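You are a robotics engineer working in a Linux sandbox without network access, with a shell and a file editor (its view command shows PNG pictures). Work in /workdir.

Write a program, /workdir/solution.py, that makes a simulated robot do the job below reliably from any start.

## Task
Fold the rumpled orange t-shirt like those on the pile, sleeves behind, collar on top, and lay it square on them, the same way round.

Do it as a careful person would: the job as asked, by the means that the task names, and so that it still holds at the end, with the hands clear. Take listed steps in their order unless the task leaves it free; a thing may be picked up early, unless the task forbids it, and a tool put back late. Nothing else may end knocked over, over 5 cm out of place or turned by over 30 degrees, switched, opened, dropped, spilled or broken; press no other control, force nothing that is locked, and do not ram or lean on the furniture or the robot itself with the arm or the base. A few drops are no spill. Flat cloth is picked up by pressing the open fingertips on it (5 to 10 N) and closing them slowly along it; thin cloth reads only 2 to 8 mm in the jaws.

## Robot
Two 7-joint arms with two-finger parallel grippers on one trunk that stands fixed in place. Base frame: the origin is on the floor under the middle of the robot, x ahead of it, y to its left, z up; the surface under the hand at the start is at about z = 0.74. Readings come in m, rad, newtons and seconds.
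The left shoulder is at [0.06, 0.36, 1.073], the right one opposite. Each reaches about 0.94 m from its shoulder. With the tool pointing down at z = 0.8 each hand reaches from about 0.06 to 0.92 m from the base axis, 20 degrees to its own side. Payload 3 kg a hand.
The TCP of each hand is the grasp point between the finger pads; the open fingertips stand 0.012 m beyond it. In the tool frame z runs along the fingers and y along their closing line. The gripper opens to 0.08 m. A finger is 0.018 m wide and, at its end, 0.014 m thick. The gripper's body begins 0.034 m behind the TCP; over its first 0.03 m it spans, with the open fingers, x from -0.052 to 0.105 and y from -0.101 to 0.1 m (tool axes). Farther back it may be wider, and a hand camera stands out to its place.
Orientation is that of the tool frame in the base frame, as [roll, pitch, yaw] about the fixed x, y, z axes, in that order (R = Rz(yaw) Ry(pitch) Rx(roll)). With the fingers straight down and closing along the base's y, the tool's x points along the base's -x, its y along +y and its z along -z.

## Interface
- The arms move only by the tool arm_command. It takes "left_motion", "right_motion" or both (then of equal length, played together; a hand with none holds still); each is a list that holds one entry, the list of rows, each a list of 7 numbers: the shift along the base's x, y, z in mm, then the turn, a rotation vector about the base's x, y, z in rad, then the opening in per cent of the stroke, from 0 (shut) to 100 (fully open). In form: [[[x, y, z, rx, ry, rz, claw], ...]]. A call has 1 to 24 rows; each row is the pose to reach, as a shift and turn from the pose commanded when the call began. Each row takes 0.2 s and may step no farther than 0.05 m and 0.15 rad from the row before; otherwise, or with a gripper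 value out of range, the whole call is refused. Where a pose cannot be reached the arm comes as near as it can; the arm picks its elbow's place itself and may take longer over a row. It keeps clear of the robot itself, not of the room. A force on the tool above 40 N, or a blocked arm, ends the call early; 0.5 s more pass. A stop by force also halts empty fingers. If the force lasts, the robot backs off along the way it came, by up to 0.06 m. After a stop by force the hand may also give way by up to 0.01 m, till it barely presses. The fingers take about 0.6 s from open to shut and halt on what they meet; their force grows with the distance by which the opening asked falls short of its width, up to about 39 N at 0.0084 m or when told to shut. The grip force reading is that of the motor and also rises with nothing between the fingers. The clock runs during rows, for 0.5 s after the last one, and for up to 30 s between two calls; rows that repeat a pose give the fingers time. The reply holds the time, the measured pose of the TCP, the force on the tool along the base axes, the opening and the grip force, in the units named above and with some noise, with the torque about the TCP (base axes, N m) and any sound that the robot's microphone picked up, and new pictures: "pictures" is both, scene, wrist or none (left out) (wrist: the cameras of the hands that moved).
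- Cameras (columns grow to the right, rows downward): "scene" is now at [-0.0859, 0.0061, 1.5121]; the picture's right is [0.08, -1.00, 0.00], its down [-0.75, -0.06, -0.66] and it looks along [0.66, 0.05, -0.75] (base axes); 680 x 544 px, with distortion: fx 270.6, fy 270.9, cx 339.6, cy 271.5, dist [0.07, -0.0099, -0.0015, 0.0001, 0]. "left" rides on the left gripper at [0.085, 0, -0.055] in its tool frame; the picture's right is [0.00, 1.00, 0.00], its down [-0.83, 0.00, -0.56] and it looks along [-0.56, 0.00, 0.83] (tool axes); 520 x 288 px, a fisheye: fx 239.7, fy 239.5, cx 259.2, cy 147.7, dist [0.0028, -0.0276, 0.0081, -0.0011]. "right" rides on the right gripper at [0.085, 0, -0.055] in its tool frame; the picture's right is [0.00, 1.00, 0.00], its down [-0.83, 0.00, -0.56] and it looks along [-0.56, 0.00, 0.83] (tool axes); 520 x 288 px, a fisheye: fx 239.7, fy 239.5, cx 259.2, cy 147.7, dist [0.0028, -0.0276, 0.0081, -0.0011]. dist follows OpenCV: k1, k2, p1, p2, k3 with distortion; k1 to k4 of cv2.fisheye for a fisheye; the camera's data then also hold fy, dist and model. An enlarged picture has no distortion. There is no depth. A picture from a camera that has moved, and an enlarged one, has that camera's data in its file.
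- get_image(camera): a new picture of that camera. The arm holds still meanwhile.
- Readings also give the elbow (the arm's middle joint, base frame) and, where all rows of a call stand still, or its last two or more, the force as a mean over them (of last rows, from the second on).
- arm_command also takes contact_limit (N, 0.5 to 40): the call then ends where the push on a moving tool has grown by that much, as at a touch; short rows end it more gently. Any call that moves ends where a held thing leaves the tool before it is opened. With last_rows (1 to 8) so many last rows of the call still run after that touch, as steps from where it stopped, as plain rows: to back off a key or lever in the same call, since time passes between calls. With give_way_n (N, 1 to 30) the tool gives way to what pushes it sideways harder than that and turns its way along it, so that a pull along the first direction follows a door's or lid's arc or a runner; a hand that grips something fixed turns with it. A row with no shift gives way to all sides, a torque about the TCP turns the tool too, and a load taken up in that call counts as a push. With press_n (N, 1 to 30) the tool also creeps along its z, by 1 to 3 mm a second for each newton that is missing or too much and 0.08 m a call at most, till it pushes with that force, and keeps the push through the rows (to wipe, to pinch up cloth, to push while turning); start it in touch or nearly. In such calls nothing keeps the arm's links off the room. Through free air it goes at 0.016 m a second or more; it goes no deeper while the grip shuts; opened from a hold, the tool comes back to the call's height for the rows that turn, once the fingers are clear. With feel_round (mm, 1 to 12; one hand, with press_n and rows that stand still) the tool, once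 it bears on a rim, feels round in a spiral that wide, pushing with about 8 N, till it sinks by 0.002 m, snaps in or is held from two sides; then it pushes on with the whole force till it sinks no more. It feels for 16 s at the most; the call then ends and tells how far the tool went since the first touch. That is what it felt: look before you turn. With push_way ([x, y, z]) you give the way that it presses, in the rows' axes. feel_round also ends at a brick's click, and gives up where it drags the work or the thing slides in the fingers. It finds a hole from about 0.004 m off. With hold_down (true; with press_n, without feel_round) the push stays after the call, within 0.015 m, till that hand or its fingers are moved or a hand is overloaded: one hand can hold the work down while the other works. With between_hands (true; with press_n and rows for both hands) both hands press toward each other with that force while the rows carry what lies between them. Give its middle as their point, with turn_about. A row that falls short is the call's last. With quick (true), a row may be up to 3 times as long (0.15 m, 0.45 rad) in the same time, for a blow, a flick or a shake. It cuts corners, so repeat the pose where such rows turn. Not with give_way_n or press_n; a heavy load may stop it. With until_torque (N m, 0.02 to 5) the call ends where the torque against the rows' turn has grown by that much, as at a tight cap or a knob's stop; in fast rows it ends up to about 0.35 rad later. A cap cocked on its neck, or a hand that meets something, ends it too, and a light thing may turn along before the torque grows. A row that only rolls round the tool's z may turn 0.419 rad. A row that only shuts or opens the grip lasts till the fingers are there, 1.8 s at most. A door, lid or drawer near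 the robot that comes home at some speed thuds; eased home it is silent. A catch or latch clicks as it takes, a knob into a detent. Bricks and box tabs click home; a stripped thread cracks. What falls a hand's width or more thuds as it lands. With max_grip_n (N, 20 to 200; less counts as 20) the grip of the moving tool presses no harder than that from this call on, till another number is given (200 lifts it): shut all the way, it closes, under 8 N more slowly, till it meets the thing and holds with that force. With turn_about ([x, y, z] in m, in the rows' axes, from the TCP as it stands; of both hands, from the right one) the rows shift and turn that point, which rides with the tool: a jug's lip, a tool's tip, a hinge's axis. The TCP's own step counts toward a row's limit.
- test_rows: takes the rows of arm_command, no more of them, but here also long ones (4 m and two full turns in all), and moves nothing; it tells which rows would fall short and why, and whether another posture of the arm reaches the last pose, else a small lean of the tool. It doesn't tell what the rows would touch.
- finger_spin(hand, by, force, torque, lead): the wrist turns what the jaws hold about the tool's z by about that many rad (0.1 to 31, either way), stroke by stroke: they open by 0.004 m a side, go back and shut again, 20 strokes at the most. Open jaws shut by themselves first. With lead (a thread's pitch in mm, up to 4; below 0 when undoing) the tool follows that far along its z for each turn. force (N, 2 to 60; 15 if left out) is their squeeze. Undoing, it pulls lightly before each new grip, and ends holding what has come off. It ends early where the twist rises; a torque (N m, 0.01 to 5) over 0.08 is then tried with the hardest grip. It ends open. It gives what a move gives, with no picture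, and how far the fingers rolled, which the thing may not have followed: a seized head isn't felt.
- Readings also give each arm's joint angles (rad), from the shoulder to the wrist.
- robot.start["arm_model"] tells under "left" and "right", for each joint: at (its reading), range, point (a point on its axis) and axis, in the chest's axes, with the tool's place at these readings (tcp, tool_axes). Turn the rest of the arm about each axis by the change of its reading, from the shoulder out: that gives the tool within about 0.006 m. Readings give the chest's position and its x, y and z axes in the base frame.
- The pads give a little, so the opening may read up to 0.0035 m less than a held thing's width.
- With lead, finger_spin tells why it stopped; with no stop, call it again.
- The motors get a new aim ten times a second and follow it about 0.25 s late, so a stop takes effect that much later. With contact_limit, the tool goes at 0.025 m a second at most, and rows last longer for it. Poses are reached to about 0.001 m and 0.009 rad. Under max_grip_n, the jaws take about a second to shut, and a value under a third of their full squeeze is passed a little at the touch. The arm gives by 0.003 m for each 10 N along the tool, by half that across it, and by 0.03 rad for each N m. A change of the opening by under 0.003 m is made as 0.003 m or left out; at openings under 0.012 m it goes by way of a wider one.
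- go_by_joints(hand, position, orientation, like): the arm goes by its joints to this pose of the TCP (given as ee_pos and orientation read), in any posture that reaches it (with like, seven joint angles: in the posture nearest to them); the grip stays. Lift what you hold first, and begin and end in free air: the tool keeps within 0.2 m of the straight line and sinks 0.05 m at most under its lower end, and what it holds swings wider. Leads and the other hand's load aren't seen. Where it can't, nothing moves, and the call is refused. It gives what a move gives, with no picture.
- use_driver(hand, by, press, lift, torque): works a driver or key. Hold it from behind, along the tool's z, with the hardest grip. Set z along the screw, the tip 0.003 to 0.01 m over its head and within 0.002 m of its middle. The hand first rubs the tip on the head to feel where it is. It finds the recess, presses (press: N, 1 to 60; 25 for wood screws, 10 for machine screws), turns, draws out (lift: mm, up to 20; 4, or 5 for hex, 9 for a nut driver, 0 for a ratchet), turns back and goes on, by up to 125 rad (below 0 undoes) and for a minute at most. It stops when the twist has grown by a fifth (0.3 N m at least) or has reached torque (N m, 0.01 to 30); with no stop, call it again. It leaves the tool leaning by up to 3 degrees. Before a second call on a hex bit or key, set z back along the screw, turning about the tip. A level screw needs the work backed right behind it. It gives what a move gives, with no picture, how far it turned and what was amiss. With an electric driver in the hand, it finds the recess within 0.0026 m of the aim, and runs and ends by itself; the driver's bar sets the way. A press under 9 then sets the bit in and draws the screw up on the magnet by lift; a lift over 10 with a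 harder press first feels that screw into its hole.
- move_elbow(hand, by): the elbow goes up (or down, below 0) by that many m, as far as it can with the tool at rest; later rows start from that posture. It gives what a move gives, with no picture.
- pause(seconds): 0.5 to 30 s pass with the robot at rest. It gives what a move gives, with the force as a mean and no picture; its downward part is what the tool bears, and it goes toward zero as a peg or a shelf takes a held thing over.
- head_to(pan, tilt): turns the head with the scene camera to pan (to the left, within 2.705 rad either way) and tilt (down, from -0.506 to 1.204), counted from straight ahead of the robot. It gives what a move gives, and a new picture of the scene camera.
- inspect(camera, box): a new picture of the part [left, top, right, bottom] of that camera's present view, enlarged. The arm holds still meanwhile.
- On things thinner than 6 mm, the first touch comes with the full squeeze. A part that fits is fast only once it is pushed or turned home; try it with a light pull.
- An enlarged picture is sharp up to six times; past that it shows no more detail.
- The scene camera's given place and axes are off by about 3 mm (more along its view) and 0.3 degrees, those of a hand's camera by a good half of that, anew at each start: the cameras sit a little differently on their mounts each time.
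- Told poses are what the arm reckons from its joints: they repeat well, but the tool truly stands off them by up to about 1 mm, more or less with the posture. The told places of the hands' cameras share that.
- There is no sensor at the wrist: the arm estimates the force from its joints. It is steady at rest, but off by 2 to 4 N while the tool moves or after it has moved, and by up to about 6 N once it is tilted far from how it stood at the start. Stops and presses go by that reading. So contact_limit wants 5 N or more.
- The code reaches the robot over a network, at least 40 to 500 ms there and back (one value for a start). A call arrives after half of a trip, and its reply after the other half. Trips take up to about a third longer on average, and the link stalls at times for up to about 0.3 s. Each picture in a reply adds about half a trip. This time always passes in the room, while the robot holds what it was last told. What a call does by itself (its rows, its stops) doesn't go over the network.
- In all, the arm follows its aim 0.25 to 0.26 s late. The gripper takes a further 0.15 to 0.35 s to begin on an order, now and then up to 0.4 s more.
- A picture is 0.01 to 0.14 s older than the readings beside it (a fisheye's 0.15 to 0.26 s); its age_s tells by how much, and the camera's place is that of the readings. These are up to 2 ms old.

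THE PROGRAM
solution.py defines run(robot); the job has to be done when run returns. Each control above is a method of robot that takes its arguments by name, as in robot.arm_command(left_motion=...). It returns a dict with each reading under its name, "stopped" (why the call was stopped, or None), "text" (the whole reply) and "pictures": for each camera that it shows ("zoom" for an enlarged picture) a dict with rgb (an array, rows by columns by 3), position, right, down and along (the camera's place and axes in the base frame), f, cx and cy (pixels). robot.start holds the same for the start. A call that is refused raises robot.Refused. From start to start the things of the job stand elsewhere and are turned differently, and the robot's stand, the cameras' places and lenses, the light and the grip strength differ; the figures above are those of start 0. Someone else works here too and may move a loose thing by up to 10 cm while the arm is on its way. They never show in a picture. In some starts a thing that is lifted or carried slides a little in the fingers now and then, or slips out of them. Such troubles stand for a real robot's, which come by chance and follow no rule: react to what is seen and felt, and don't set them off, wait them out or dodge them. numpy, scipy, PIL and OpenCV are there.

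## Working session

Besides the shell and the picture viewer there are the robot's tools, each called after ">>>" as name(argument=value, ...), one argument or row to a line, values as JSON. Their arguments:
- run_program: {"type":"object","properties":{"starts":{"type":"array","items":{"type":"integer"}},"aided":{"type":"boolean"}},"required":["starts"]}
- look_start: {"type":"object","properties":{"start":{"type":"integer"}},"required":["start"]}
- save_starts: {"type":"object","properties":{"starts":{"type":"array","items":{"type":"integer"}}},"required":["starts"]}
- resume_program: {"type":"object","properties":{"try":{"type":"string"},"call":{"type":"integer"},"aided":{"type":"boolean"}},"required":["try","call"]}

Start 0 reads:
t: 0.0
left_ee_pos: [0.6105, 0.2181, 1.0906]
left_orientation: [3.142, 0.0, -3.141]
left_wrist_force: [0.0, 0.0, 0.0]
left_moment: [0.0, 0.0, 0.0]
left_finger_gap: 0.0799
left_grip_force: 0.1
left_joint angles: [0.173, 0.047, 0.08, 1.96, -0.005, 1.134, 0.255]
left_elbow: [0.155, 0.3369, 1.3851]
right_ee_pos: [0.6361, -0.2072, 1.0266]
right_orientation: [3.141, 0.0, -3.141]
right_wrist_force: [0.0, 0.0, 0.0]
right_moment: [0.0, 0.0, 0.0]
right_finger_gap: 0.0799
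right_grip_force: 0.0
right_joint angles: [0.185, 0.185, 0.077, 1.948, -0.017, 1.011, 0.271]
right_elbow: [0.1951, -0.328, 1.3681]
chest position: [-0.0, -0.0001, 1.073]
chest axes: [[1.0, -0.0004, 0.0], [0.0004, 1.0, 0.0], [0.0, 0.0, 1.0]]
head pan, tilt: [0.077, 0.846]
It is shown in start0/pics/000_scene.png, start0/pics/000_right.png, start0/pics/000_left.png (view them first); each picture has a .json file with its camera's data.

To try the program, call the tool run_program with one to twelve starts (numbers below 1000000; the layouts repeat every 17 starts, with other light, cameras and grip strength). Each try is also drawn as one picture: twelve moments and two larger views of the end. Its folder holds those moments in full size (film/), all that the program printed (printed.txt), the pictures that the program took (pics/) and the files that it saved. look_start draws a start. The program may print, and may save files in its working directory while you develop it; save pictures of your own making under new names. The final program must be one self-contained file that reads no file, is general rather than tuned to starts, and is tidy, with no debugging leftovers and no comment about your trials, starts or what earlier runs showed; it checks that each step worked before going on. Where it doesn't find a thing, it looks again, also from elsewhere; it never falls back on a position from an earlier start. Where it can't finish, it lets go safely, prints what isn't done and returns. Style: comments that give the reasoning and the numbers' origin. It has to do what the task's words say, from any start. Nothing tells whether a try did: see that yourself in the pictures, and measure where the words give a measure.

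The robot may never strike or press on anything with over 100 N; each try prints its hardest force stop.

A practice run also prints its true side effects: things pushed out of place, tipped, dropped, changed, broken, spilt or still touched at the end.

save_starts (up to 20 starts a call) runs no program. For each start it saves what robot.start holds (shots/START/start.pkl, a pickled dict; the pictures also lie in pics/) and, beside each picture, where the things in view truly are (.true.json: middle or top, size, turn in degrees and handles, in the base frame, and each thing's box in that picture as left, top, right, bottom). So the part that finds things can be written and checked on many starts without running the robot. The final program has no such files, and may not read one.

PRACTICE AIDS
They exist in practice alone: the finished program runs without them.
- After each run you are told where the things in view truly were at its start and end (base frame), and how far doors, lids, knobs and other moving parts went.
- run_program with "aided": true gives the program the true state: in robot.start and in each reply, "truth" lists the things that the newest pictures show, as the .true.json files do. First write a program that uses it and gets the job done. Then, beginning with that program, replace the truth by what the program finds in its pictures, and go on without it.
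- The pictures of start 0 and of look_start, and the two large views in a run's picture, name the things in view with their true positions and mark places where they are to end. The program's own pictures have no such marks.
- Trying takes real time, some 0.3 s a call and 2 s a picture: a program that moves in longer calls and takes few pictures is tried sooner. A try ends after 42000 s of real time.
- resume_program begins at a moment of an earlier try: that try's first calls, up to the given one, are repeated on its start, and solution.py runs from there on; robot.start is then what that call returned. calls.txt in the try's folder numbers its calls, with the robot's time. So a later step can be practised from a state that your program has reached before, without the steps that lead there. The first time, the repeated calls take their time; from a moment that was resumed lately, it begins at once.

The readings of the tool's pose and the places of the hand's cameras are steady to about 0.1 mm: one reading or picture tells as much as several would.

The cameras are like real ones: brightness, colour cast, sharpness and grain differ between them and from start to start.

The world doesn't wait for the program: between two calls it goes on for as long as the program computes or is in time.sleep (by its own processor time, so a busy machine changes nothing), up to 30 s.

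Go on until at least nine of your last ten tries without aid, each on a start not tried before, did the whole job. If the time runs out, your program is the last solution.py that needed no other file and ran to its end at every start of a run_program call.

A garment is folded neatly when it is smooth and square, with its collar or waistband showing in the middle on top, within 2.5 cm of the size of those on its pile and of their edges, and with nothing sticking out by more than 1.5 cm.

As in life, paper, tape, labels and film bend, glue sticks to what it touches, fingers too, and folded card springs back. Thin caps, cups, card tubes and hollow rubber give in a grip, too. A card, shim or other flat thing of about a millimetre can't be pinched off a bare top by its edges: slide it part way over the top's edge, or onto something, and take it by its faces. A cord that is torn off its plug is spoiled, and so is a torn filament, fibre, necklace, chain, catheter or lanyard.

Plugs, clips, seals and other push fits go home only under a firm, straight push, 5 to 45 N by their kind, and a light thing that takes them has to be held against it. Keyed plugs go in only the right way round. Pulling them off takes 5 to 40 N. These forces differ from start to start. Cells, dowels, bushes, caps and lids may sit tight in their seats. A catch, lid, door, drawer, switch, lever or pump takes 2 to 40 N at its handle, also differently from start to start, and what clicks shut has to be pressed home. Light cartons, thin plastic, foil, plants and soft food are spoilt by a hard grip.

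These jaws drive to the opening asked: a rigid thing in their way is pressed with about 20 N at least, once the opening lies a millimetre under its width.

```bash
cd /workdir; ls -laR . | head -50; cat start0/pics/*.json; nproc; free -g; python3 -V; pip list 2>/dev/null
```

```text
.:
total 16
drwxr-xr-x  4 agent agent 4096 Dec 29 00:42 .
drwxr-xr-x 22 root  root  4096 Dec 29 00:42 ..
drwxr-xr-x  2 agent agent 4096 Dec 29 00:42 pics
drwxr-xr-x  3 agent agent 4096 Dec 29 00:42 start0

./pics:
total 8
drwxr-xr-x 2 agent agent 4096 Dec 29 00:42 .
drwxr-xr-x 4 agent agent 4096 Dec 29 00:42 ..

./start0:
total 12
drwxr-xr-x 3 agent agent 4096 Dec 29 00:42 .
drwxr-xr-x 4 agent agent 4096 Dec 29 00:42 ..
drwxr-xr-x 2 agent agent 4096 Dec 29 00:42 pics

./start0/pics:
total 880
drwxr-xr-x 2 agent agent   4096 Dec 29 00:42 .
drwxr-xr-x 3 agent agent   4096 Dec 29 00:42 ..
-rw-r--r-- 1 agent agent    274 Jan  1  1970 000_left.json
-rw-r--r-- 1 agent agent 180149 Jan  1  1970 000_left.png
-rw-r--r-- 1 agent agent    275 Jan  1  1970 000_right.json
-rw-r--r-- 1 agent agent 165170 Jan  1  1970 000_right.png
-rw-r--r-- 1 agent agent    276 Jan  1  1970 000_scene.json
-rw-r--r-- 1 agent agent 529933 Jan  1  1970 000_scene.png
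{"position": [0.5266, 0.2185, 1.1459], "right": [-0.0001, 1.0, -0.0007], "down": [0.8261, 0.0005, 0.5636], "along": [0.5636, -0.0005, -0.8261], "f": 239.7, "cx": 259.2, "cy": 147.7, "fy": 239.5, "dist": [0.0028, -0.0276, 0.0081, -0.0011], "model": "fisheye", "age_s": 0.175}{"position": [0.5513, -0.2063, 1.0801], "right": [0.0006, 1.0, -0.0006], "down": [0.8267, -0.0002, 0.5627], "along": [0.5627, -0.0008, -0.8267], "f": 239.7, "cx": 259.2, "cy": 147.7, "fy": 239.5, "dist": [0.0028, -0.0276, 0.0081, -0.0011], "model": "fisheye", "age_s": 0.222}{"position": [-0.0859, 0.0061, 1.5121], "right": [0.0762, -0.9971, 0.0], "down": [-0.7467, -0.0571, -0.6627], "along": [0.6607, 0.0505, -0.7489], "f": 270.6, "cx": 339.6, "cy": 271.5, "fy": 270.9, "dist": [0.07, -0.0099, -0.0015, 0.0001, 0], "model": "radial", "age_s": 0.099}2
               total        used        free      shared  buff/cache   available
Mem:               3           0           3           0           0           3
Swap:              0           0           0
Python 3.13.15
```

View /workdir/start0/pics/000_scene.png

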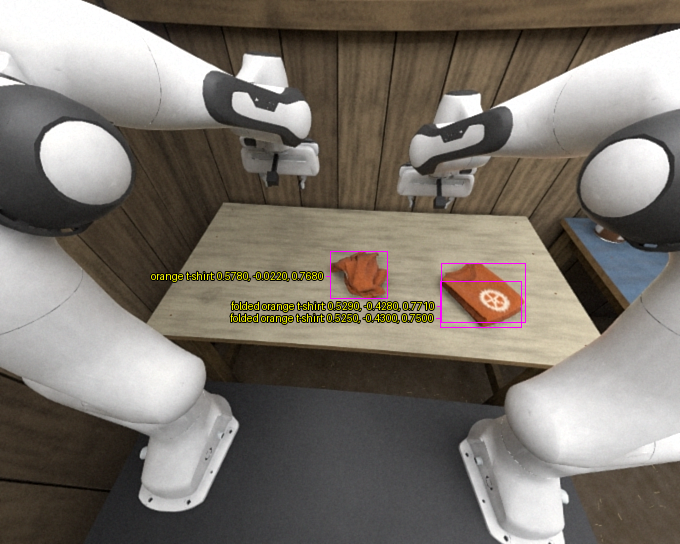

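View /workdir/start0/pics/000_left.png

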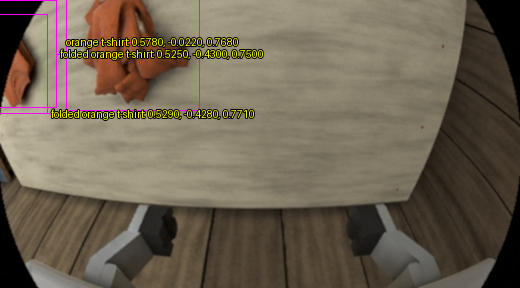

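View /workdir/start0/pics/000_right.png

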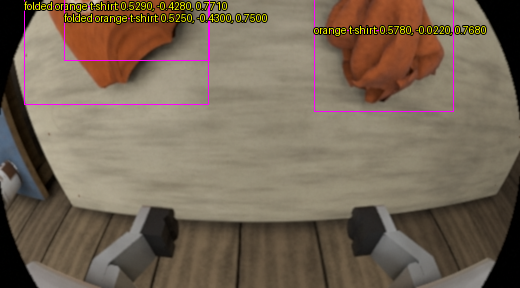

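>>> save_starts(
  starts=[0,1,2,3,4,5,6,7,8,9,10,11,12,13,14,15,16],
)

```text
shots/0: start.pkl, pics/000_scene.true.json, pics/000_right.true.json, pics/000_left.true.json
shots/1: start.pkl, pics/000_scene.true.json, pics/000_right.true.json, pics/000_left.true.json
shots/2: start.pkl, pics/000_scene.true.json, pics/000_right.true.json, pics/000_left.true.json
shots/3: start.pkl, pics/000_scene.true.json, pics/000_right.true.json, pics/000_left.true.json
shots/4: start.pkl, pics/000_scene.true.json, pics/000_right.true.json, pics/000_left.true.json
shots/5: start.pkl, pics/000_scene.true.json, pics/000_right.true.json, pics/000_left.true.json
shots/6: start.pkl, pics/000_scene.true.json, pics/000_right.true.json, pics/000_left.true.json
shots/7: start.pkl, pics/000_scene.true.json, pics/000_right.true.json, pics/000_left.true.json
shots/8: start.pkl, pics/000_scene.true.json, pics/000_right.true.json, pics/000_left.true.json
shots/9: start.pkl, pics/000_scene.true.json, pics/000_right.true.json, pics/000_left.true.json
shots/10: start.pkl, pics/000_scene.true.json, pics/000_right.true.json, pics/000_left.true.json
shots/11: start.pkl, pics/000_scene.true.json, pics/000_right.true.json, pics/000_left.true.json
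shots/12: start.pkl, pics/000_scene.true.json, pics/000_right.true.json, pics/000_left.true.json
shots/13: start.pkl, pics/000_scene.true.json, pics/000_right.true.json, pics/000_left.true.json
shots/14: start.pkl, pics/000_scene.true.json, pics/000_right.true.json, pics/000_left.true.json
shots/15: start.pkl, pics/000_scene.true.json, pics/000_right.true.json, pics/000_left.true.json
shots/16: start.pkl, pics/000_scene.true.json, pics/000_right.true.json, pics/000_left.true.json
```

```bash
cd /workdir; ls -R shots | head -40; python3 -c "
import numpy, scipy, PIL, cv2; print(numpy.__version__, scipy.__version__, PIL.__version__, cv2.__version__)
import importlib.metadata as m
print([d.name for d in m.distributions()])"; which gcc g++ cc clang; lscpu | head -30
```

```text
shots:
0
1
10
11
12
13
14
15
16
2
3
4
5
6
7
8
9

shots/0:
pics
start.pkl

shots/0/pics:
000_left.json
000_left.png
000_left.true.json
000_right.json
000_right.png
000_right.true.json
000_scene.json
000_scene.png
000_scene.true.json

shots/1:
pics
start.pkl

shots/1/pics:
000_left.json
2.3.5 1.16.1 12.3.0 4.12.0
['opencv-python-headless', 'PyOpenGL', 'scipy', 'pillow', 'fsspec', 'numpy', 'absl-py', 'glfw', 'mujoco', 'etils', 'typing_extensions', 'importlib_resources', 'zipp']which: no gcc in (/usr/local/sbin:/usr/local/bin:/usr/sbin:/usr/bin:/sbin:/bin)
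which: no g++ in (/usr/local/sbin:/usr/local/bin:/usr/sbin:/usr/bin:/sbin:/bin)
which: no cc in (/usr/local/sbin:/usr/local/bin:/usr/sbin:/usr/bin:/sbin:/bin)
which: no clang in (/usr/local/sbin:/usr/local/bin:/usr/sbin:/usr/bin:/sbin:/bin)
bash: lscpu: command not found
```

View /workdir/pics/all.png

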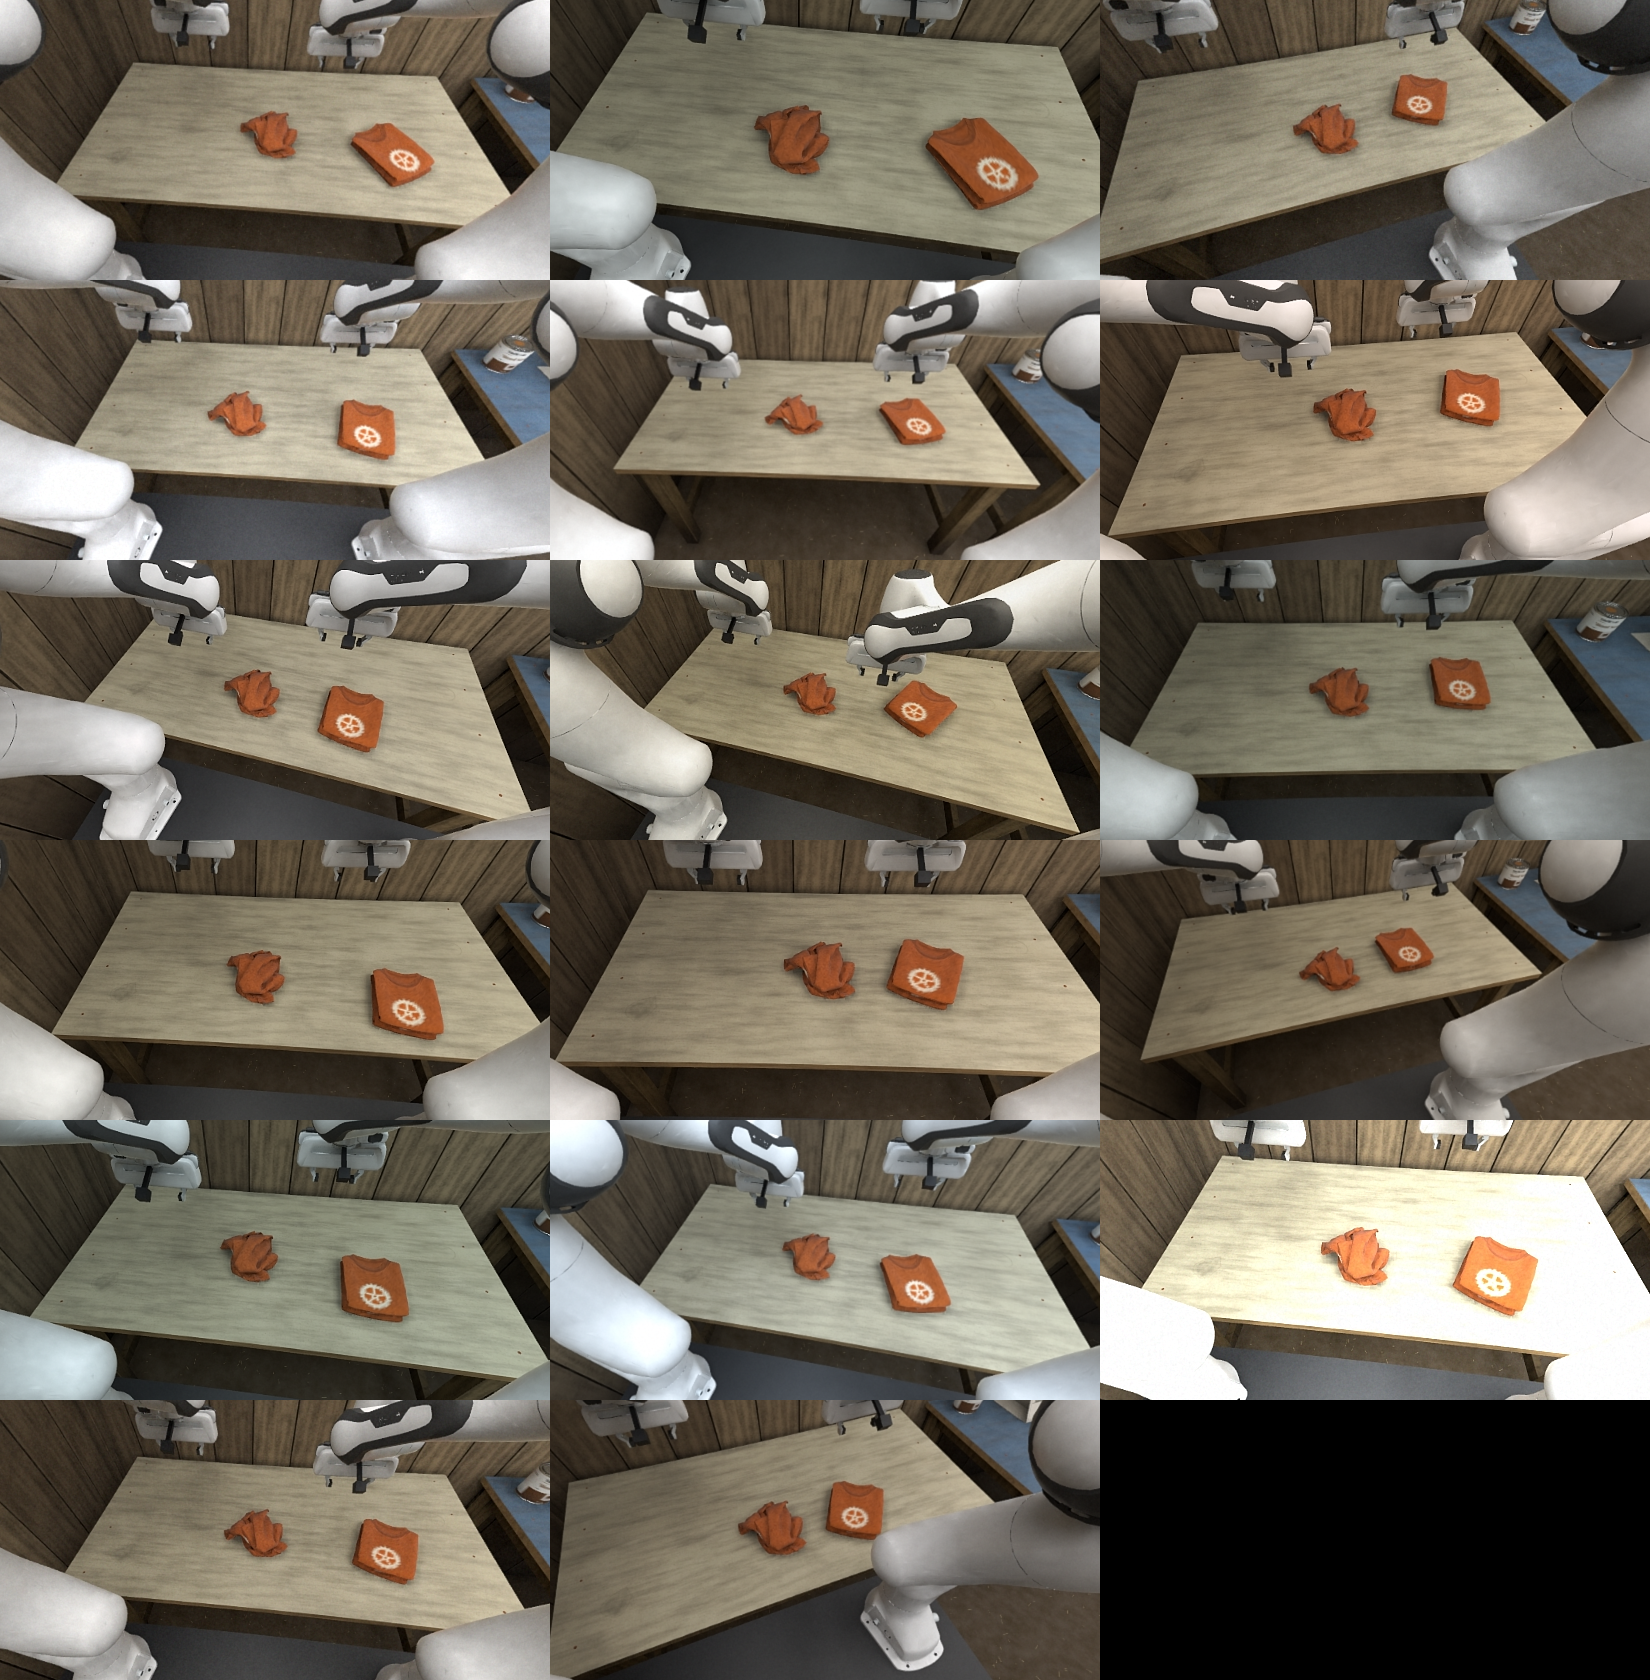

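```bash
cd /workdir; python3 -c "
import pickle,numpy as np,json
for i in range(17):
    s=pickle.load(open(f'shots/{i}/start.pkl','rb'))
    p=s['pictures']['scene']
    print(i, p['f'],p['cx'],p['cy'],p['dist'],p['rgb'].shape, s['head pan, tilt'], s['pictures']['left']['f'],s['pictures']['left']['rgb'].shape,s['pictures']['left']['model'])
    for t in json.load(open(f'shots/{i}/pics/000_scene.true.json'))['things']:
        t.pop('box'); t.pop('corners',0); print('    ',list(t.values()))
"

```

```text
0 270.6 339.6 271.5 [ 0.07   -0.0099 -0.0015  0.0001  0.    ] (544, 680, 3) [0.077, 0.846] 239.7 (288, 520, 3) fisheye
     ['orange t-shirt', [0.578, -0.022, 0.768], 0.813, [[0.558, -0.084, 0.742], [0.646, -0.058, 0.742], [0.674, -0.029, 0.741], [0.494, -0.064, 0.741]], 0.2, [0.601, 0.077, 0.742]]
     ['folded orange t-shirt', [0.529, -0.428, 0.771], [0.189, 0.229, 0.021], -58.0, 0, [0.761, 0.782]]
     ['folded orange t-shirt', [0.525, -0.43, 0.75], [0.189, 0.229, 0.021], -61.0, 0, [0.738, 0.762]]
1 337.8 339.6 271.5 [ 0.07   -0.0099 -0.0015  0.0001  0.    ] (544, 680, 3) [0.138, 0.956] 239.7 (288, 520, 3) fisheye
     ['orange t-shirt', [0.414, 0.098, 0.768], 0.813, [[0.387, 0.038, 0.742], [0.478, 0.054, 0.742], [0.509, 0.081, 0.741], [0.326, 0.065, 0.741]], 0.21, [0.447, 0.194, 0.742]]
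     ['folded orange t-shirt', [0.411, -0.374, 0.771], [0.189, 0.229, 0.021], -57.0, 0, [0.761, 0.782]]
     ['folded orange t-shirt', [0.406, -0.375, 0.75], [0.189, 0.229, 0.021], -59.0, 0, [0.738, 0.762]]
2 282.9 339.6 271.5 [ 0.07   -0.0099 -0.0015  0.0001  0.    ] (544, 680, 3) [-0.276, 0.895] 239.7 (288, 520, 3) fisheye
     ['orange t-shirt', [0.529, -0.112, 0.768], 0.813, [[0.507, -0.173, 0.742], [0.596, -0.151, 0.742], [0.625, -0.123, 0.741], [0.444, -0.15, 0.741]], 0.2, [0.557, -0.014, 0.742]]
     ['folded orange t-shirt', [0.582, -0.482, 0.771], [0.189, 0.229, 0.021], -120.0, 0, [0.761, 0.782]]
     ['folded orange t-shirt', [0.58, -0.473, 0.75], [0.189, 0.229, 0.021], -123.0, 0, [0.738, 0.762]]
3 241.8 339.6 271.5 [ 0.07   -0.0099 -0.0015  0.0001  0.    ] (544, 680, 3) [0.066, 0.909] 239.7 (288, 520, 3) fisheye
     ['orange t-shirt', [0.481, 0.085, 0.768], 0.813, [[0.483, 0.02, 0.742], [0.558, 0.074, 0.742], [0.574, 0.111, 0.741], [0.416, 0.018, 0.741]], 0.2, [0.47, 0.186, 0.742]]
     ['folded orange t-shirt', [0.452, -0.391, 0.771], [0.189, 0.229, 0.021], -104.0, 0, [0.761, 0.782]]
     ['folded orange t-shirt', [0.45, -0.39, 0.75], [0.189, 0.229, 0.021], -106.0, 0, [0.738, 0.762]]
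4 267.3 339.6 271.5 [ 0.07   -0.0099 -0.0015  0.0001  0.    ] (544, 680, 3) [0.04, 0.75] 239.7 (288, 520, 3) fisheye
     ['orange t-shirt', [0.706, 0.048, 0.768], 0.813, [[0.716, -0.017, 0.742], [0.784, 0.046, 0.742], [0.796, 0.085, 0.741], [0.65, -0.026, 0.741]], 0.2, [0.683, 0.147, 0.742]]
     ['folded orange t-shirt', [0.706, -0.412, 0.771], [0.189, 0.229, 0.021], -74.0, 0, [0.761, 0.782]]
     ['folded orange t-shirt', [0.704, -0.404, 0.75], [0.189, 0.229, 0.021], -76.0, 0, [0.738, 0.762]]
5 298.3 339.6 271.5 [ 0.07   -0.0099 -0.0015  0.0001  0.    ] (544, 680, 3) [-0.113, 0.866] 239.7 (288, 520, 3) fisheye
     ['orange t-shirt', [0.55, -0.072, 0.768], 0.813, [[0.52, -0.131, 0.742], [0.611, -0.119, 0.742], [0.644, -0.095, 0.741], [0.461, -0.1, 0.741]], 0.2, [0.589, 0.022, 0.742]]
     ['folded orange t-shirt', [0.585, -0.509, 0.771], [0.189, 0.229, 0.021], -113.0, 0, [0.761, 0.782]]
     ['folded orange t-shirt', [0.583, -0.501, 0.75], [0.189, 0.229, 0.021], -115.0, 0, [0.738, 0.762]]
6 252.4 339.6 271.5 [ 0.07   -0.0099 -0.0015  0.0001  0.    ] (544, 680, 3) [0.258, 0.906] 239.7 (288, 520, 3) fisheye
     ['orange t-shirt', [0.478, 0.159, 0.768], 0.813, [[0.469, 0.095, 0.742], [0.552, 0.135, 0.742], [0.575, 0.169, 0.741], [0.403, 0.105, 0.741]], 0.2, [0.485, 0.261, 0.742]]
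     ['folded orange t-shirt', [0.465, -0.196, 0.771], [0.189, 0.229, 0.021], -99.0, 0, [0.761, 0.782]]
     ['folded orange t-shirt', [0.463, -0.198, 0.75], [0.189, 0.229, 0.021], -102.0, 0, [0.738, 0.762]]
7 250.6 339.6 271.5 [ 0.07   -0.0099 -0.0015  0.0001  0.    ] (544, 680, 3) [0.251, 0.84] 239.7 (288, 520, 3) fisheye
     ['orange t-shirt', [0.58, 0.14, 0.768], 0.813, [[0.579, 0.075, 0.742], [0.656, 0.124, 0.742], [0.675, 0.16, 0.741], [0.512, 0.077, 0.741]], 0.21, [0.576, 0.242, 0.742]]
     ['folded orange t-shirt', [0.615, -0.278, 0.771], [0.189, 0.229, 0.021], -123.0, 0, [0.761, 0.782]]
     ['folded orange t-shirt', [0.614, -0.27, 0.75], [0.189, 0.229, 0.021], -126.0, 0, [0.738, 0.762]]
8 272.5 339.6 271.5 [ 0.07   -0.0099 -0.0015  0.0001  0.    ] (544, 680, 3) [-0.014, 0.888] 239.7 (288, 520, 3) fisheye
     ['orange t-shirt', [0.527, 0.013, 0.768], 0.813, [[0.511, -0.051, 0.742], [0.598, -0.02, 0.742], [0.624, 0.012, 0.741], [0.446, -0.034, 0.741]], 0.2, [0.544, 0.113, 0.742]]
     ['folded orange t-shirt', [0.568, -0.41, 0.771], [0.189, 0.229, 0.021], -95.0, 0, [0.761, 0.782]]
     ['folded orange t-shirt', [0.567, -0.411, 0.75], [0.189, 0.229, 0.021], -98.0, 0, [0.738, 0.762]]
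9 289.7 339.6 271.5 [ 0.07   -0.0099 -0.0015  0.0001  0.    ] (544, 680, 3) [0.063, 0.869] 239.7 (288, 520, 3) fisheye
     ['orange t-shirt', [0.537, 0.023, 0.768], 0.813, [[0.498, -0.03, 0.742], [0.59, -0.033, 0.742], [0.626, -0.014, 0.741], [0.444, 0.01, 0.741]], 0.2, [0.59, 0.11, 0.742]]
     ['folded orange t-shirt', [0.461, -0.435, 0.771], [0.189, 0.229, 0.021], -99.0, 0, [0.761, 0.782]]
     ['folded orange t-shirt', [0.459, -0.437, 0.75], [0.189, 0.229, 0.021], -102.0, 0, [0.738, 0.762]]
10 337.1 339.6 271.5 [ 0.07   -0.0099 -0.0015  0.0001  0.    ] (544, 680, 3) [0.026, 0.848] 239.7 (288, 520, 3) fisheye
     ['orange t-shirt', [0.588, -0.052, 0.768], 0.813, [[0.571, -0.115, 0.742], [0.658, -0.086, 0.742], [0.685, -0.055, 0.741], [0.506, -0.097, 0.741]], 0.2, [0.607, 0.048, 0.742]]
     ['folded orange t-shirt', [0.588, -0.36, 0.771], [0.189, 0.229, 0.021], -113.0, 0, [0.761, 0.782]]
     ['folded orange t-shirt', [0.587, -0.351, 0.75], [0.189, 0.229, 0.021], -116.0, 0, [0.738, 0.762]]
11 259.0 339.6 271.5 [ 0.07   -0.0099 -0.0015  0.0001  0.    ] (544, 680, 3) [-0.236, 0.84] 239.7 (288, 520, 3) fisheye
     ['orange t-shirt', [0.589, -0.115, 0.768], 0.813, [[0.582, -0.18, 0.742], [0.663, -0.137, 0.742], [0.685, -0.103, 0.741], [0.515, -0.171, 0.741]], 0.2, [0.594, -0.013, 0.742]]
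     ['folded orange t-shirt', [0.639, -0.433, 0.771], [0.189, 0.229, 0.021], -84.0, 0, [0.761, 0.782]]
     ['folded orange t-shirt', [0.639, -0.426, 0.75], [0.189, 0.229, 0.021], -86.0, 0, [0.738, 0.762]]
12 296.5 339.6 271.5 [ 0.07   -0.0099 -0.0015  0.0001  0.    ] (544, 680, 3) [0.122, 0.819] 239.7 (288, 520, 3) fisheye
     ['orange t-shirt', [0.605, 0.096, 0.768], 0.813, [[0.575, 0.038, 0.742], [0.666, 0.048, 0.742], [0.699, 0.073, 0.741], [0.516, 0.069, 0.741]], 0.2, [0.645, 0.19, 0.742]]
     ['folded orange t-shirt', [0.525, -0.298, 0.771], [0.189, 0.229, 0.021], -93.0, 0, [0.761, 0.782]]
     ['folded orange t-shirt', [0.523, -0.298, 0.75], [0.189, 0.229, 0.021], -96.0, 0, [0.738, 0.762]]
13 259.2 339.6 271.5 [ 0.07   -0.0099 -0.0015  0.0001  0.    ] (544, 680, 3) [0.183, 0.855] 239.7 (288, 520, 3) fisheye
     ['orange t-shirt', [0.55, 0.084, 0.768], 0.813, [[0.526, 0.023, 0.742], [0.616, 0.044, 0.742], [0.646, 0.071, 0.741], [0.464, 0.048, 0.741]], 0.2, [0.58, 0.182, 0.742]]
     ['folded orange t-shirt', [0.496, -0.285, 0.771], [0.189, 0.229, 0.021], -78.0, 0, [0.761, 0.782]]
     ['folded orange t-shirt', [0.495, -0.275, 0.75], [0.189, 0.229, 0.021], -81.0, 0, [0.738, 0.762]]
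14 304.9 339.6 271.5 [ 0.07   -0.0099 -0.0015  0.0001  0.    ] (544, 680, 3) [0.112, 0.911] 239.7 (288, 520, 3) fisheye
     ['orange t-shirt', [0.477, 0.05, 0.768], 0.813, [[0.462, -0.014, 0.742], [0.548, 0.018, 0.742], [0.574, 0.05, 0.741], [0.397, 0.002, 0.741]], 0.2, [0.493, 0.15, 0.742]]
     ['folded orange t-shirt', [0.458, -0.356, 0.771], [0.189, 0.229, 0.021], -115.0, 0, [0.761, 0.782]]
     ['folded orange t-shirt', [0.456, -0.347, 0.75], [0.189, 0.229, 0.021], -117.0, 0, [0.738, 0.762]]
15 262.9 339.6 271.5 [ 0.07   -0.0099 -0.0015  0.0001  0.    ] (544, 680, 3) [0.101, 0.888] 239.7 (288, 520, 3) fisheye
     ['orange t-shirt', [0.516, 0.04, 0.768], 0.813, [[0.519, -0.025, 0.742], [0.593, 0.029, 0.742], [0.609, 0.067, 0.741], [0.452, -0.028, 0.741]], 0.2, [0.504, 0.141, 0.742]]
     ['folded orange t-shirt', [0.497, -0.406, 0.771], [0.189, 0.229, 0.021], -109.0, 0, [0.761, 0.782]]
     ['folded orange t-shirt', [0.495, -0.4, 0.75], [0.189, 0.229, 0.021], -111.0, 0, [0.738, 0.762]]
16 277.5 339.6 271.5 [ 0.07   -0.0099 -0.0015  0.0001  0.    ] (544, 680, 3) [-0.356, 0.967] 239.7 (288, 520, 3) fisheye
     ['orange t-shirt', [0.428, -0.136, 0.768], 0.813, [[0.402, -0.196, 0.742], [0.492, -0.18, 0.742], [0.523, -0.154, 0.741], [0.341, -0.168, 0.741]], 0.2, [0.463, -0.04, 0.742]]
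     ['folded orange t-shirt', [0.411, -0.428, 0.771], [0.189, 0.229, 0.021], -121.0, 0, [0.761, 0.782]]
     ['folded orange t-shirt', [0.409, -0.42, 0.75], [0.189, 0.229, 0.021], -124.0, 0, [0.738, 0.762]]
```

```bash
mkdir -p /workdir/dev && cd /workdir && cat > dev/base.py <<'E'
import math, time, pickle
import numpy as np, cv2
from scipy.spatial.transform import Rotation as Rot

DOWN = np.diag([-1.0, 1.0, -1.0])
def tool(yaw=0.0, lean=(0,0,0)):
    return Rot.from_rotvec(lean).as_matrix() @ Rot.from_euler('z', yaw).as_matrix() @ DOWN

class Bot:
    def __init__(s, robot):
        s.r = robot; s.last = robot.start; s.t0=time.time()
        s.claw = {h: min(100, s.last[h+'_finger_gap']/0.08*100) if s.last[h+'_grip_force']<3 else 0 for h in ('left','right')}
        s.n=0
    def pos(s, h): return np.array(s.last[h+'_ee_pos'], float)
    def rot(s, h): return Rot.from_euler('xyz', s.last[h+'_orientation']).as_matrix()
    def note(s, rep, tag=''):
        if 'left_ee_pos' in rep: s.last = rep
        print(f"[{time.time()-s.t0:.0f}s t={rep.get('t')}]", tag, rep.get('stopped'), *[ (h[0], rep.get(h+'_ee_pos'), rep.get(h+'_wrist_force'), rep.get(h+'_finger_gap'), rep.get(h+'_grip_force')) for h in ('left','right')], flush=True)
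        if 'truth' in rep:
            for t in (rep['truth']['things'] if isinstance(rep['truth'],dict) else rep['truth']):
                if 'own_corners' in t: print('     ', t)
        return rep
    def play(s, paths, tag='', pictures='none', **kw):
        """paths: hand -> list of (pos, R, claw)"""
        n = len(next(iter(paths.values())))
        rep=None
        for a in range(0, n, 24):
            args = {}
            for h, p in paths.items():
                p0, R0 = s.pos(h), s.rot(h)
                args[h+'_motion'] = [[[*map(float,(np.array(q)-p0)*1000), *map(float,Rot.from_matrix(R@R0.T).as_rotvec()), float(c)] for q,R,c in p[a:a+24]]]
                s.claw[h] = p[a:a+24][-1][2]
            rep = s.note(s.r.arm_command(pictures=pictures if a+24>=n else 'none', **args, **kw), tag)
            if rep['stopped']: break
        return rep
    def line(s, goals, step=0.045, turn=0.14, start=None, n=None):
        """goals: hand -> (pos, R, claw)"""
        st = {h: (start[h][-1] if start else (s.pos(h), s.rot(h), s.claw[h])) for h in goals}
        g = {h: (np.array(st[h][0] if v[0] is None else v[0],float), st[h][1] if v[1] is None else v[1], st[h][2] if v[2] is None else v[2]) for h,v in goals.items()}
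        rv = {h: Rot.from_matrix(g[h][1]@st[h][1].T).as_rotvec() for h in g}
        if n is None: n = max(1, *[math.ceil(max(np.linalg.norm(g[h][0]-st[h][0])/step, np.linalg.norm(rv[h])/turn)) for h in g])
        return {h: (start[h] if start else []) + [(st[h][0]+(g[h][0]-st[h][0])*k/n, Rot.from_rotvec(rv[h]*k/n).as_matrix()@st[h][1], st[h][2]+(g[h][2]-st[h][2])*k/n) for k in range(1,n+1)] for h in g}
    def go(s, step=0.045, n=None, tag='', opts={}, **goals):
        return s.play(s.line(goals, step, n=n), tag, **opts)
    def keep(s, pic, name):
        pickle.dump(pic, open(name+'.pkl','wb'))
    def zoom(s, box, name, cam='scene'):
        rep = s.note(s.r.inspect(camera=cam, box=[int(v) for v in box]), 'zoom')
        s.keep(rep['pictures']['zoom'], name); return rep['pictures']['zoom']
    def shot(s, cam, name):
        rep = s.note(s.r.get_image(camera=cam), 'shot')
        s.keep(rep['pictures'][cam], name); return rep['pictures'][cam]
E
cat > dev/p1.py <<'E'
def run(robot):
    b = Bot(robot)
    print(robot.start.keys(), robot.start.get('truth'))
    z=b.zoom([310,230,410,315],'heap')
    print({k:(v if k!='rgb' else v.shape) for k,v in z.items()})
    b.zoom([430,250,535,335],'pile')
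    b.go(left=([0.55,0.0,0.95],tool(0),100), right=([0.50,-0.43,0.98],tool(0),100))
    b.shot('left','l1'); b.shot('right','r1')
    b.go(left=([0.65,0.0,0.95],tool(0,(0,0.6,0)),100), right=([0.60,-0.43,0.98],tool(0,(0,0.6,0)),100))
    b.shot('left','l2'); b.shot('right','r2')
    b.go(left=([0.58,-0.02,0.84],tool(0),100), right=([0.45,-0.5,1.1],tool(0),100))
    b.go(left=([0.58,-0.02,0.765],tool(0),100), step=0.02)
    b.go(left=(None,None,0),n=4)
    b.go(left=([0.58,-0.02,1.2],None,0))
    b.shot('scene','s1')
    print(b.last['text'])
E
cat dev/base.py dev/p1.py > solution.py
```

```text
(no output)
```

>>> run_program(
  starts=[0],
  aided=true,
)

```text
start 0: the program ran to its end; ended at 18 s after 13 calls; force stops 0; side effects: club tee is still touched; picture: runs/002_start0/film.png
truly, at the start (base frame, m): orange t-shirt middle [0.578, -0.022, 0.768], its own corners (two of the hem, then the upper outer ends) [[0.558, -0.084, 0.742], [0.646, -0.058, 0.742], [0.674, -0.029, 0.741], [0.494, -0.064, 0.741]], the middle of its top edge [0.601, 0.077, 0.742], 20% lying open; folded orange t-shirt middle [0.529, -0.428, 0.771], turned -58.0 degrees; folded orange t-shirt middle [0.525, -0.43, 0.75], turned -61.0 degrees
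truly, at the end (base frame, m): orange t-shirt middle [0.579, -0.022, 1.165], its own corners (two of the hem, then the upper outer ends) [[0.57, -0.04, 1.109], [0.644, -0.055, 1.162], [0.666, -0.049, 1.157], [0.517, -0.026, 1.062]], the middle of its top edge [0.618, 0.008, 1.066], 12% lying open; folded orange t-shirt middle [0.529, -0.428, 0.771], turned -58.0 degrees; folded orange t-shirt middle [0.525, -0.43, 0.75], turned -61.0 degrees
, [0.686, -0.039, 0.754], [0.618, 0.097, 0.742], [0.486, 0.002, 0.75]], 'top_z': 0.8, 'own_corners': [[0.558, -0.085, 0.741], [0.649, -0.06, 0.742], [0.674, -0.029, 0.741], [0.494, -0.064, 0.741]], 'lies_open': 0.21, 'neck': [0.607, 0.078, 0.741]}
[136s t=14.3]  None ('l', [0.5807, -0.0213, 0.7688], [2.4, 0.3, 9.2], 0.0156, 38.6) ('r', [0.4517, -0.5007, 1.1001], [-0.7, -0.5, -0.6], 0.0799, 0.0)
      {'name': 'orange t-shirt', 'centre': [0.578, -0.025, 0.76], 'corners': [[0.507, -0.1, 0.754], [0.688, -0.04, 0.745], [0.62, 0.082, 0.742], [0.474, -0.034, 0.745]], 'top_z': 0.807, 'own_corners': [[0.555, -0.071, 0.742], [0.648, -0.06, 0.743], [0.673, -0.046, 0.741], [0.494, -0.061, 0.741]], 'lies_open': 0.18, 'neck': [0.61, 0.058, 0.742]}
[220s t=17.7]  None ('l', [0.5788, -0.0193, 1.1959], [1.4, 1.3, -0.4], 0.0151, 37.7) ('r', [0.452, -0.5002, 1.0999], [-1.1, -1.1, -0.6], 0.0799, 0.1)
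      {'name': 'orange t-shirt', 'centre': [0.579, -0.022, 1.165], 'corners': [[0.676, -0.055, 1.177], [0.648, 0.028, 1.091], [0.502, 0.032, 1.113], [0.491, -0.046, 1.203]], 'top_z': 1.23, 'own_corners': [[0.57, -0.04, 1.109], [0.644, -0.055, 1.162], [0.666, -0.049, 1.157], [0.517, -0.026, 1.063]], 'lies_open': 0.12, 'neck': [0.618, 0.007, 1.066]}
[225s t=None] shot None ('l', None, None, None, None) ('r', None, None, None, None)
      {'name': 'orange t-shirt', 'centre': [0.579, -0.022, 1.165], 'corners': [[0.491, -0.046, 1.203], [0.676, -0.055, 1.177], [0.647, 0.03, 1.092], [0.502, 0.031, 1.112]], 'top_z': 1.23, 'own_corners': [[0.57, -0.04, 1.109], [0.644, -0.055, 1.162], [0.666, -0.048, 1.157], [0.516, -0.029, 1.063]], 'lies_open': 0.12, 'neck': [0.617, 0.009, 1.066]}
t: 17.7
left_ee_pos: [0.5788, -0.0193, 1.1959]
left_orientation: [-3.14, 0.005, -3.136]
left_wrist_force: [1.4, 1.3, -0.4]
left_moment: [0.01, 0.24, 0.04]
left_finger_gap: 0.0151
left_grip_force: 37.7
left_joint angles: [0.473, 0.274, 0.192, 1.393, -0.054, 1.475, 0.668]
left_elbow: [0.1982, 0.2719, 1.3551]
right_ee_pos: [0.452, -0.5002, 1.0999]
right_orientation: [-3.138, -0.007, -3.138]
right_wrist_force: [-1.1, -1.1, -0.6]
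right_moment: [0.04, -0.06, 0.21]
right_finger_gap: 0.0799
right_grip_force: 0.1
right_joint angles: [-0.115, -0.429, -0.204, 2.428, -0.098, 1.143, -0.264]
right_elbow: [0.0004, -0.3702, 1.3941]
left joints allow a turn about the tool's z of: [4.363, -1.396]
chest position: [-0.0, -0.0001, 1.073]
chest axes: [[1.0, 0.0, 0.0], [0.0, 1.0, 0.0], [0.0, 0.0, 1.0]]
head pan, tilt: [0.077, 0.846]
```

```bash
cd /workdir; ls -R runs/002_start0; cut -c1-150 runs/002_start0/printed.txt | grep -v "^  " | head -40; cat runs/002_start0/calls.txt | cut -c1-200
```

```text
runs/002_start0:
calls.txt
film
film.png
heap.pkl
l1.pkl
l2.pkl
pics
pile.pkl
printed.txt
r1.pkl
r2.pkl
s1.pkl
solution.py

runs/002_start0/film:
00_0s.png
01_0s.png
02_6s.png
03_6s.png
04_6s.png
05_14s.png
06_14s.png
07_18s.png
08_18s.png
09_18s.png
10_18s.png
11_18s.png

runs/002_start0/pics:
000_left.json
000_left.png
000_right.json
000_right.png
000_scene.json
000_scene.png
001_zoom.json
001_zoom.png
002_zoom.json
002_zoom.png
004_left.json
004_left.png
005_right.json
005_right.png
008_left.json
008_left.png
009_right.json
009_right.png
015_scene.json
015_scene.png
dict_keys(['stopped', 'text', 't', 'left_ee_pos', 'left_orientation', 'left_wrist_force', 'left_moment', 'left_finger_gap', 'left_grip_force', 'left_j
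[2s t=None] zoom None ('l', None, None, None, None) ('r', None, None, None, None)
{'position': array([-0.0859,  0.0061,  1.5121]), 'right': array([ 0.0767, -0.9971,  0.    ]), 'down': array([-0.7467, -0.0574, -0.6627]), 'along': arr
[4s t=None] zoom None ('l', None, None, None, None) ('r', None, None, None, None)
[9s t=3.2]  None ('l', [0.5503, 0.0019, 0.9507], [1.0, 1.4, -0.6], 0.0799, 0.1) ('r', [0.4998, -0.4289, 0.98], [-0.7, -2.0, -0.5], 0.0799, 0.0)
[10s t=None] shot None ('l', None, None, None, None) ('r', None, None, None, None)
[12s t=None] shot None ('l', None, None, None, None) ('r', None, None, None, None)
[16s t=6.4]  None ('l', [0.6461, 0.0005, 0.9493], [2.4, -0.4, 1.6], 0.0799, 0.0) ('r', [0.5999, -0.4306, 0.9803], [1.7, -3.2, 0.9], 0.0799, 0.0)
[18s t=None] shot None ('l', None, None, None, None) ('r', None, None, None, None)
[20s t=None] shot None ('l', None, None, None, None) ('r', None, None, None, None)
[24s t=9.6]  None ('l', [0.5803, -0.0215, 0.84], [1.7, 0.7, 0.6], 0.0799, 0.1) ('r', [0.4519, -0.5005, 1.1003], [-1.2, -0.5, -0.7], 0.0799, 0.1)
[44s t=11.1]  None ('l', [0.5805, -0.0207, 0.7684], [-0.1, 1.9, 9.0], 0.0799, 0.0) ('r', [0.4516, -0.5005, 1.1002], [-1.0, -0.7, -0.7], 0.0799, 0.0)
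[136s t=14.3]  None ('l', [0.5807, -0.0213, 0.7688], [2.4, 0.3, 9.2], 0.0156, 38.6) ('r', [0.4517, -0.5007, 1.1001], [-0.7, -0.5, -0.6], 0.0799, 0.0)
[220s t=17.7]  None ('l', [0.5788, -0.0193, 1.1959], [1.4, 1.3, -0.4], 0.0151, 37.7) ('r', [0.452, -0.5002, 1.0999], [-1.1, -1.1, -0.6], 0.0799, 0.1)
[225s t=None] shot None ('l', None, None, None, None) ('r', None, None, None, None)
t: 17.7
left_ee_pos: [0.5788, -0.0193, 1.1959]
left_orientation: [-3.14, 0.005, -3.136]
left_wrist_force: [1.4, 1.3, -0.4]
left_moment: [0.01, 0.24, 0.04]
left_finger_gap: 0.0151
left_grip_force: 37.7
left_joint angles: [0.473, 0.274, 0.192, 1.393, -0.054, 1.475, 0.668]
left_elbow: [0.1982, 0.2719, 1.3551]
right_ee_pos: [0.452, -0.5002, 1.0999]
right_orientation: [-3.138, -0.007, -3.138]
right_wrist_force: [-1.1, -1.1, -0.6]
right_moment: [0.04, -0.06, 0.21]
right_finger_gap: 0.0799
right_grip_force: 0.1
right_joint angles: [-0.115, -0.429, -0.204, 2.428, -0.098, 1.143, -0.264]
right_elbow: [0.0004, -0.3702, 1.3941]
left joints allow a turn about the tool's z of: [4.363, -1.396]
chest position: [-0.0, -0.0001, 1.073]
chest axes: [[1.0, 0.0, 0.0], [0.0, 1.0, 0.0], [0.0, 0.0, 1.0]]
head pan, tilt: [0.077, 0.846]
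1 0.1 s inspect
2 0.5 s inspect
3 3.2 s arm_command
4 3.5 s get_image
5 3.8 s get_image
6 6.4 s arm_command
7 6.6 s get_image
8 6.9 s get_image
9 9.6 s arm_command
10 11.1 s arm_command
11 14.3 s arm_command
12 17.7 s arm_command
13 17.9 s get_image
```

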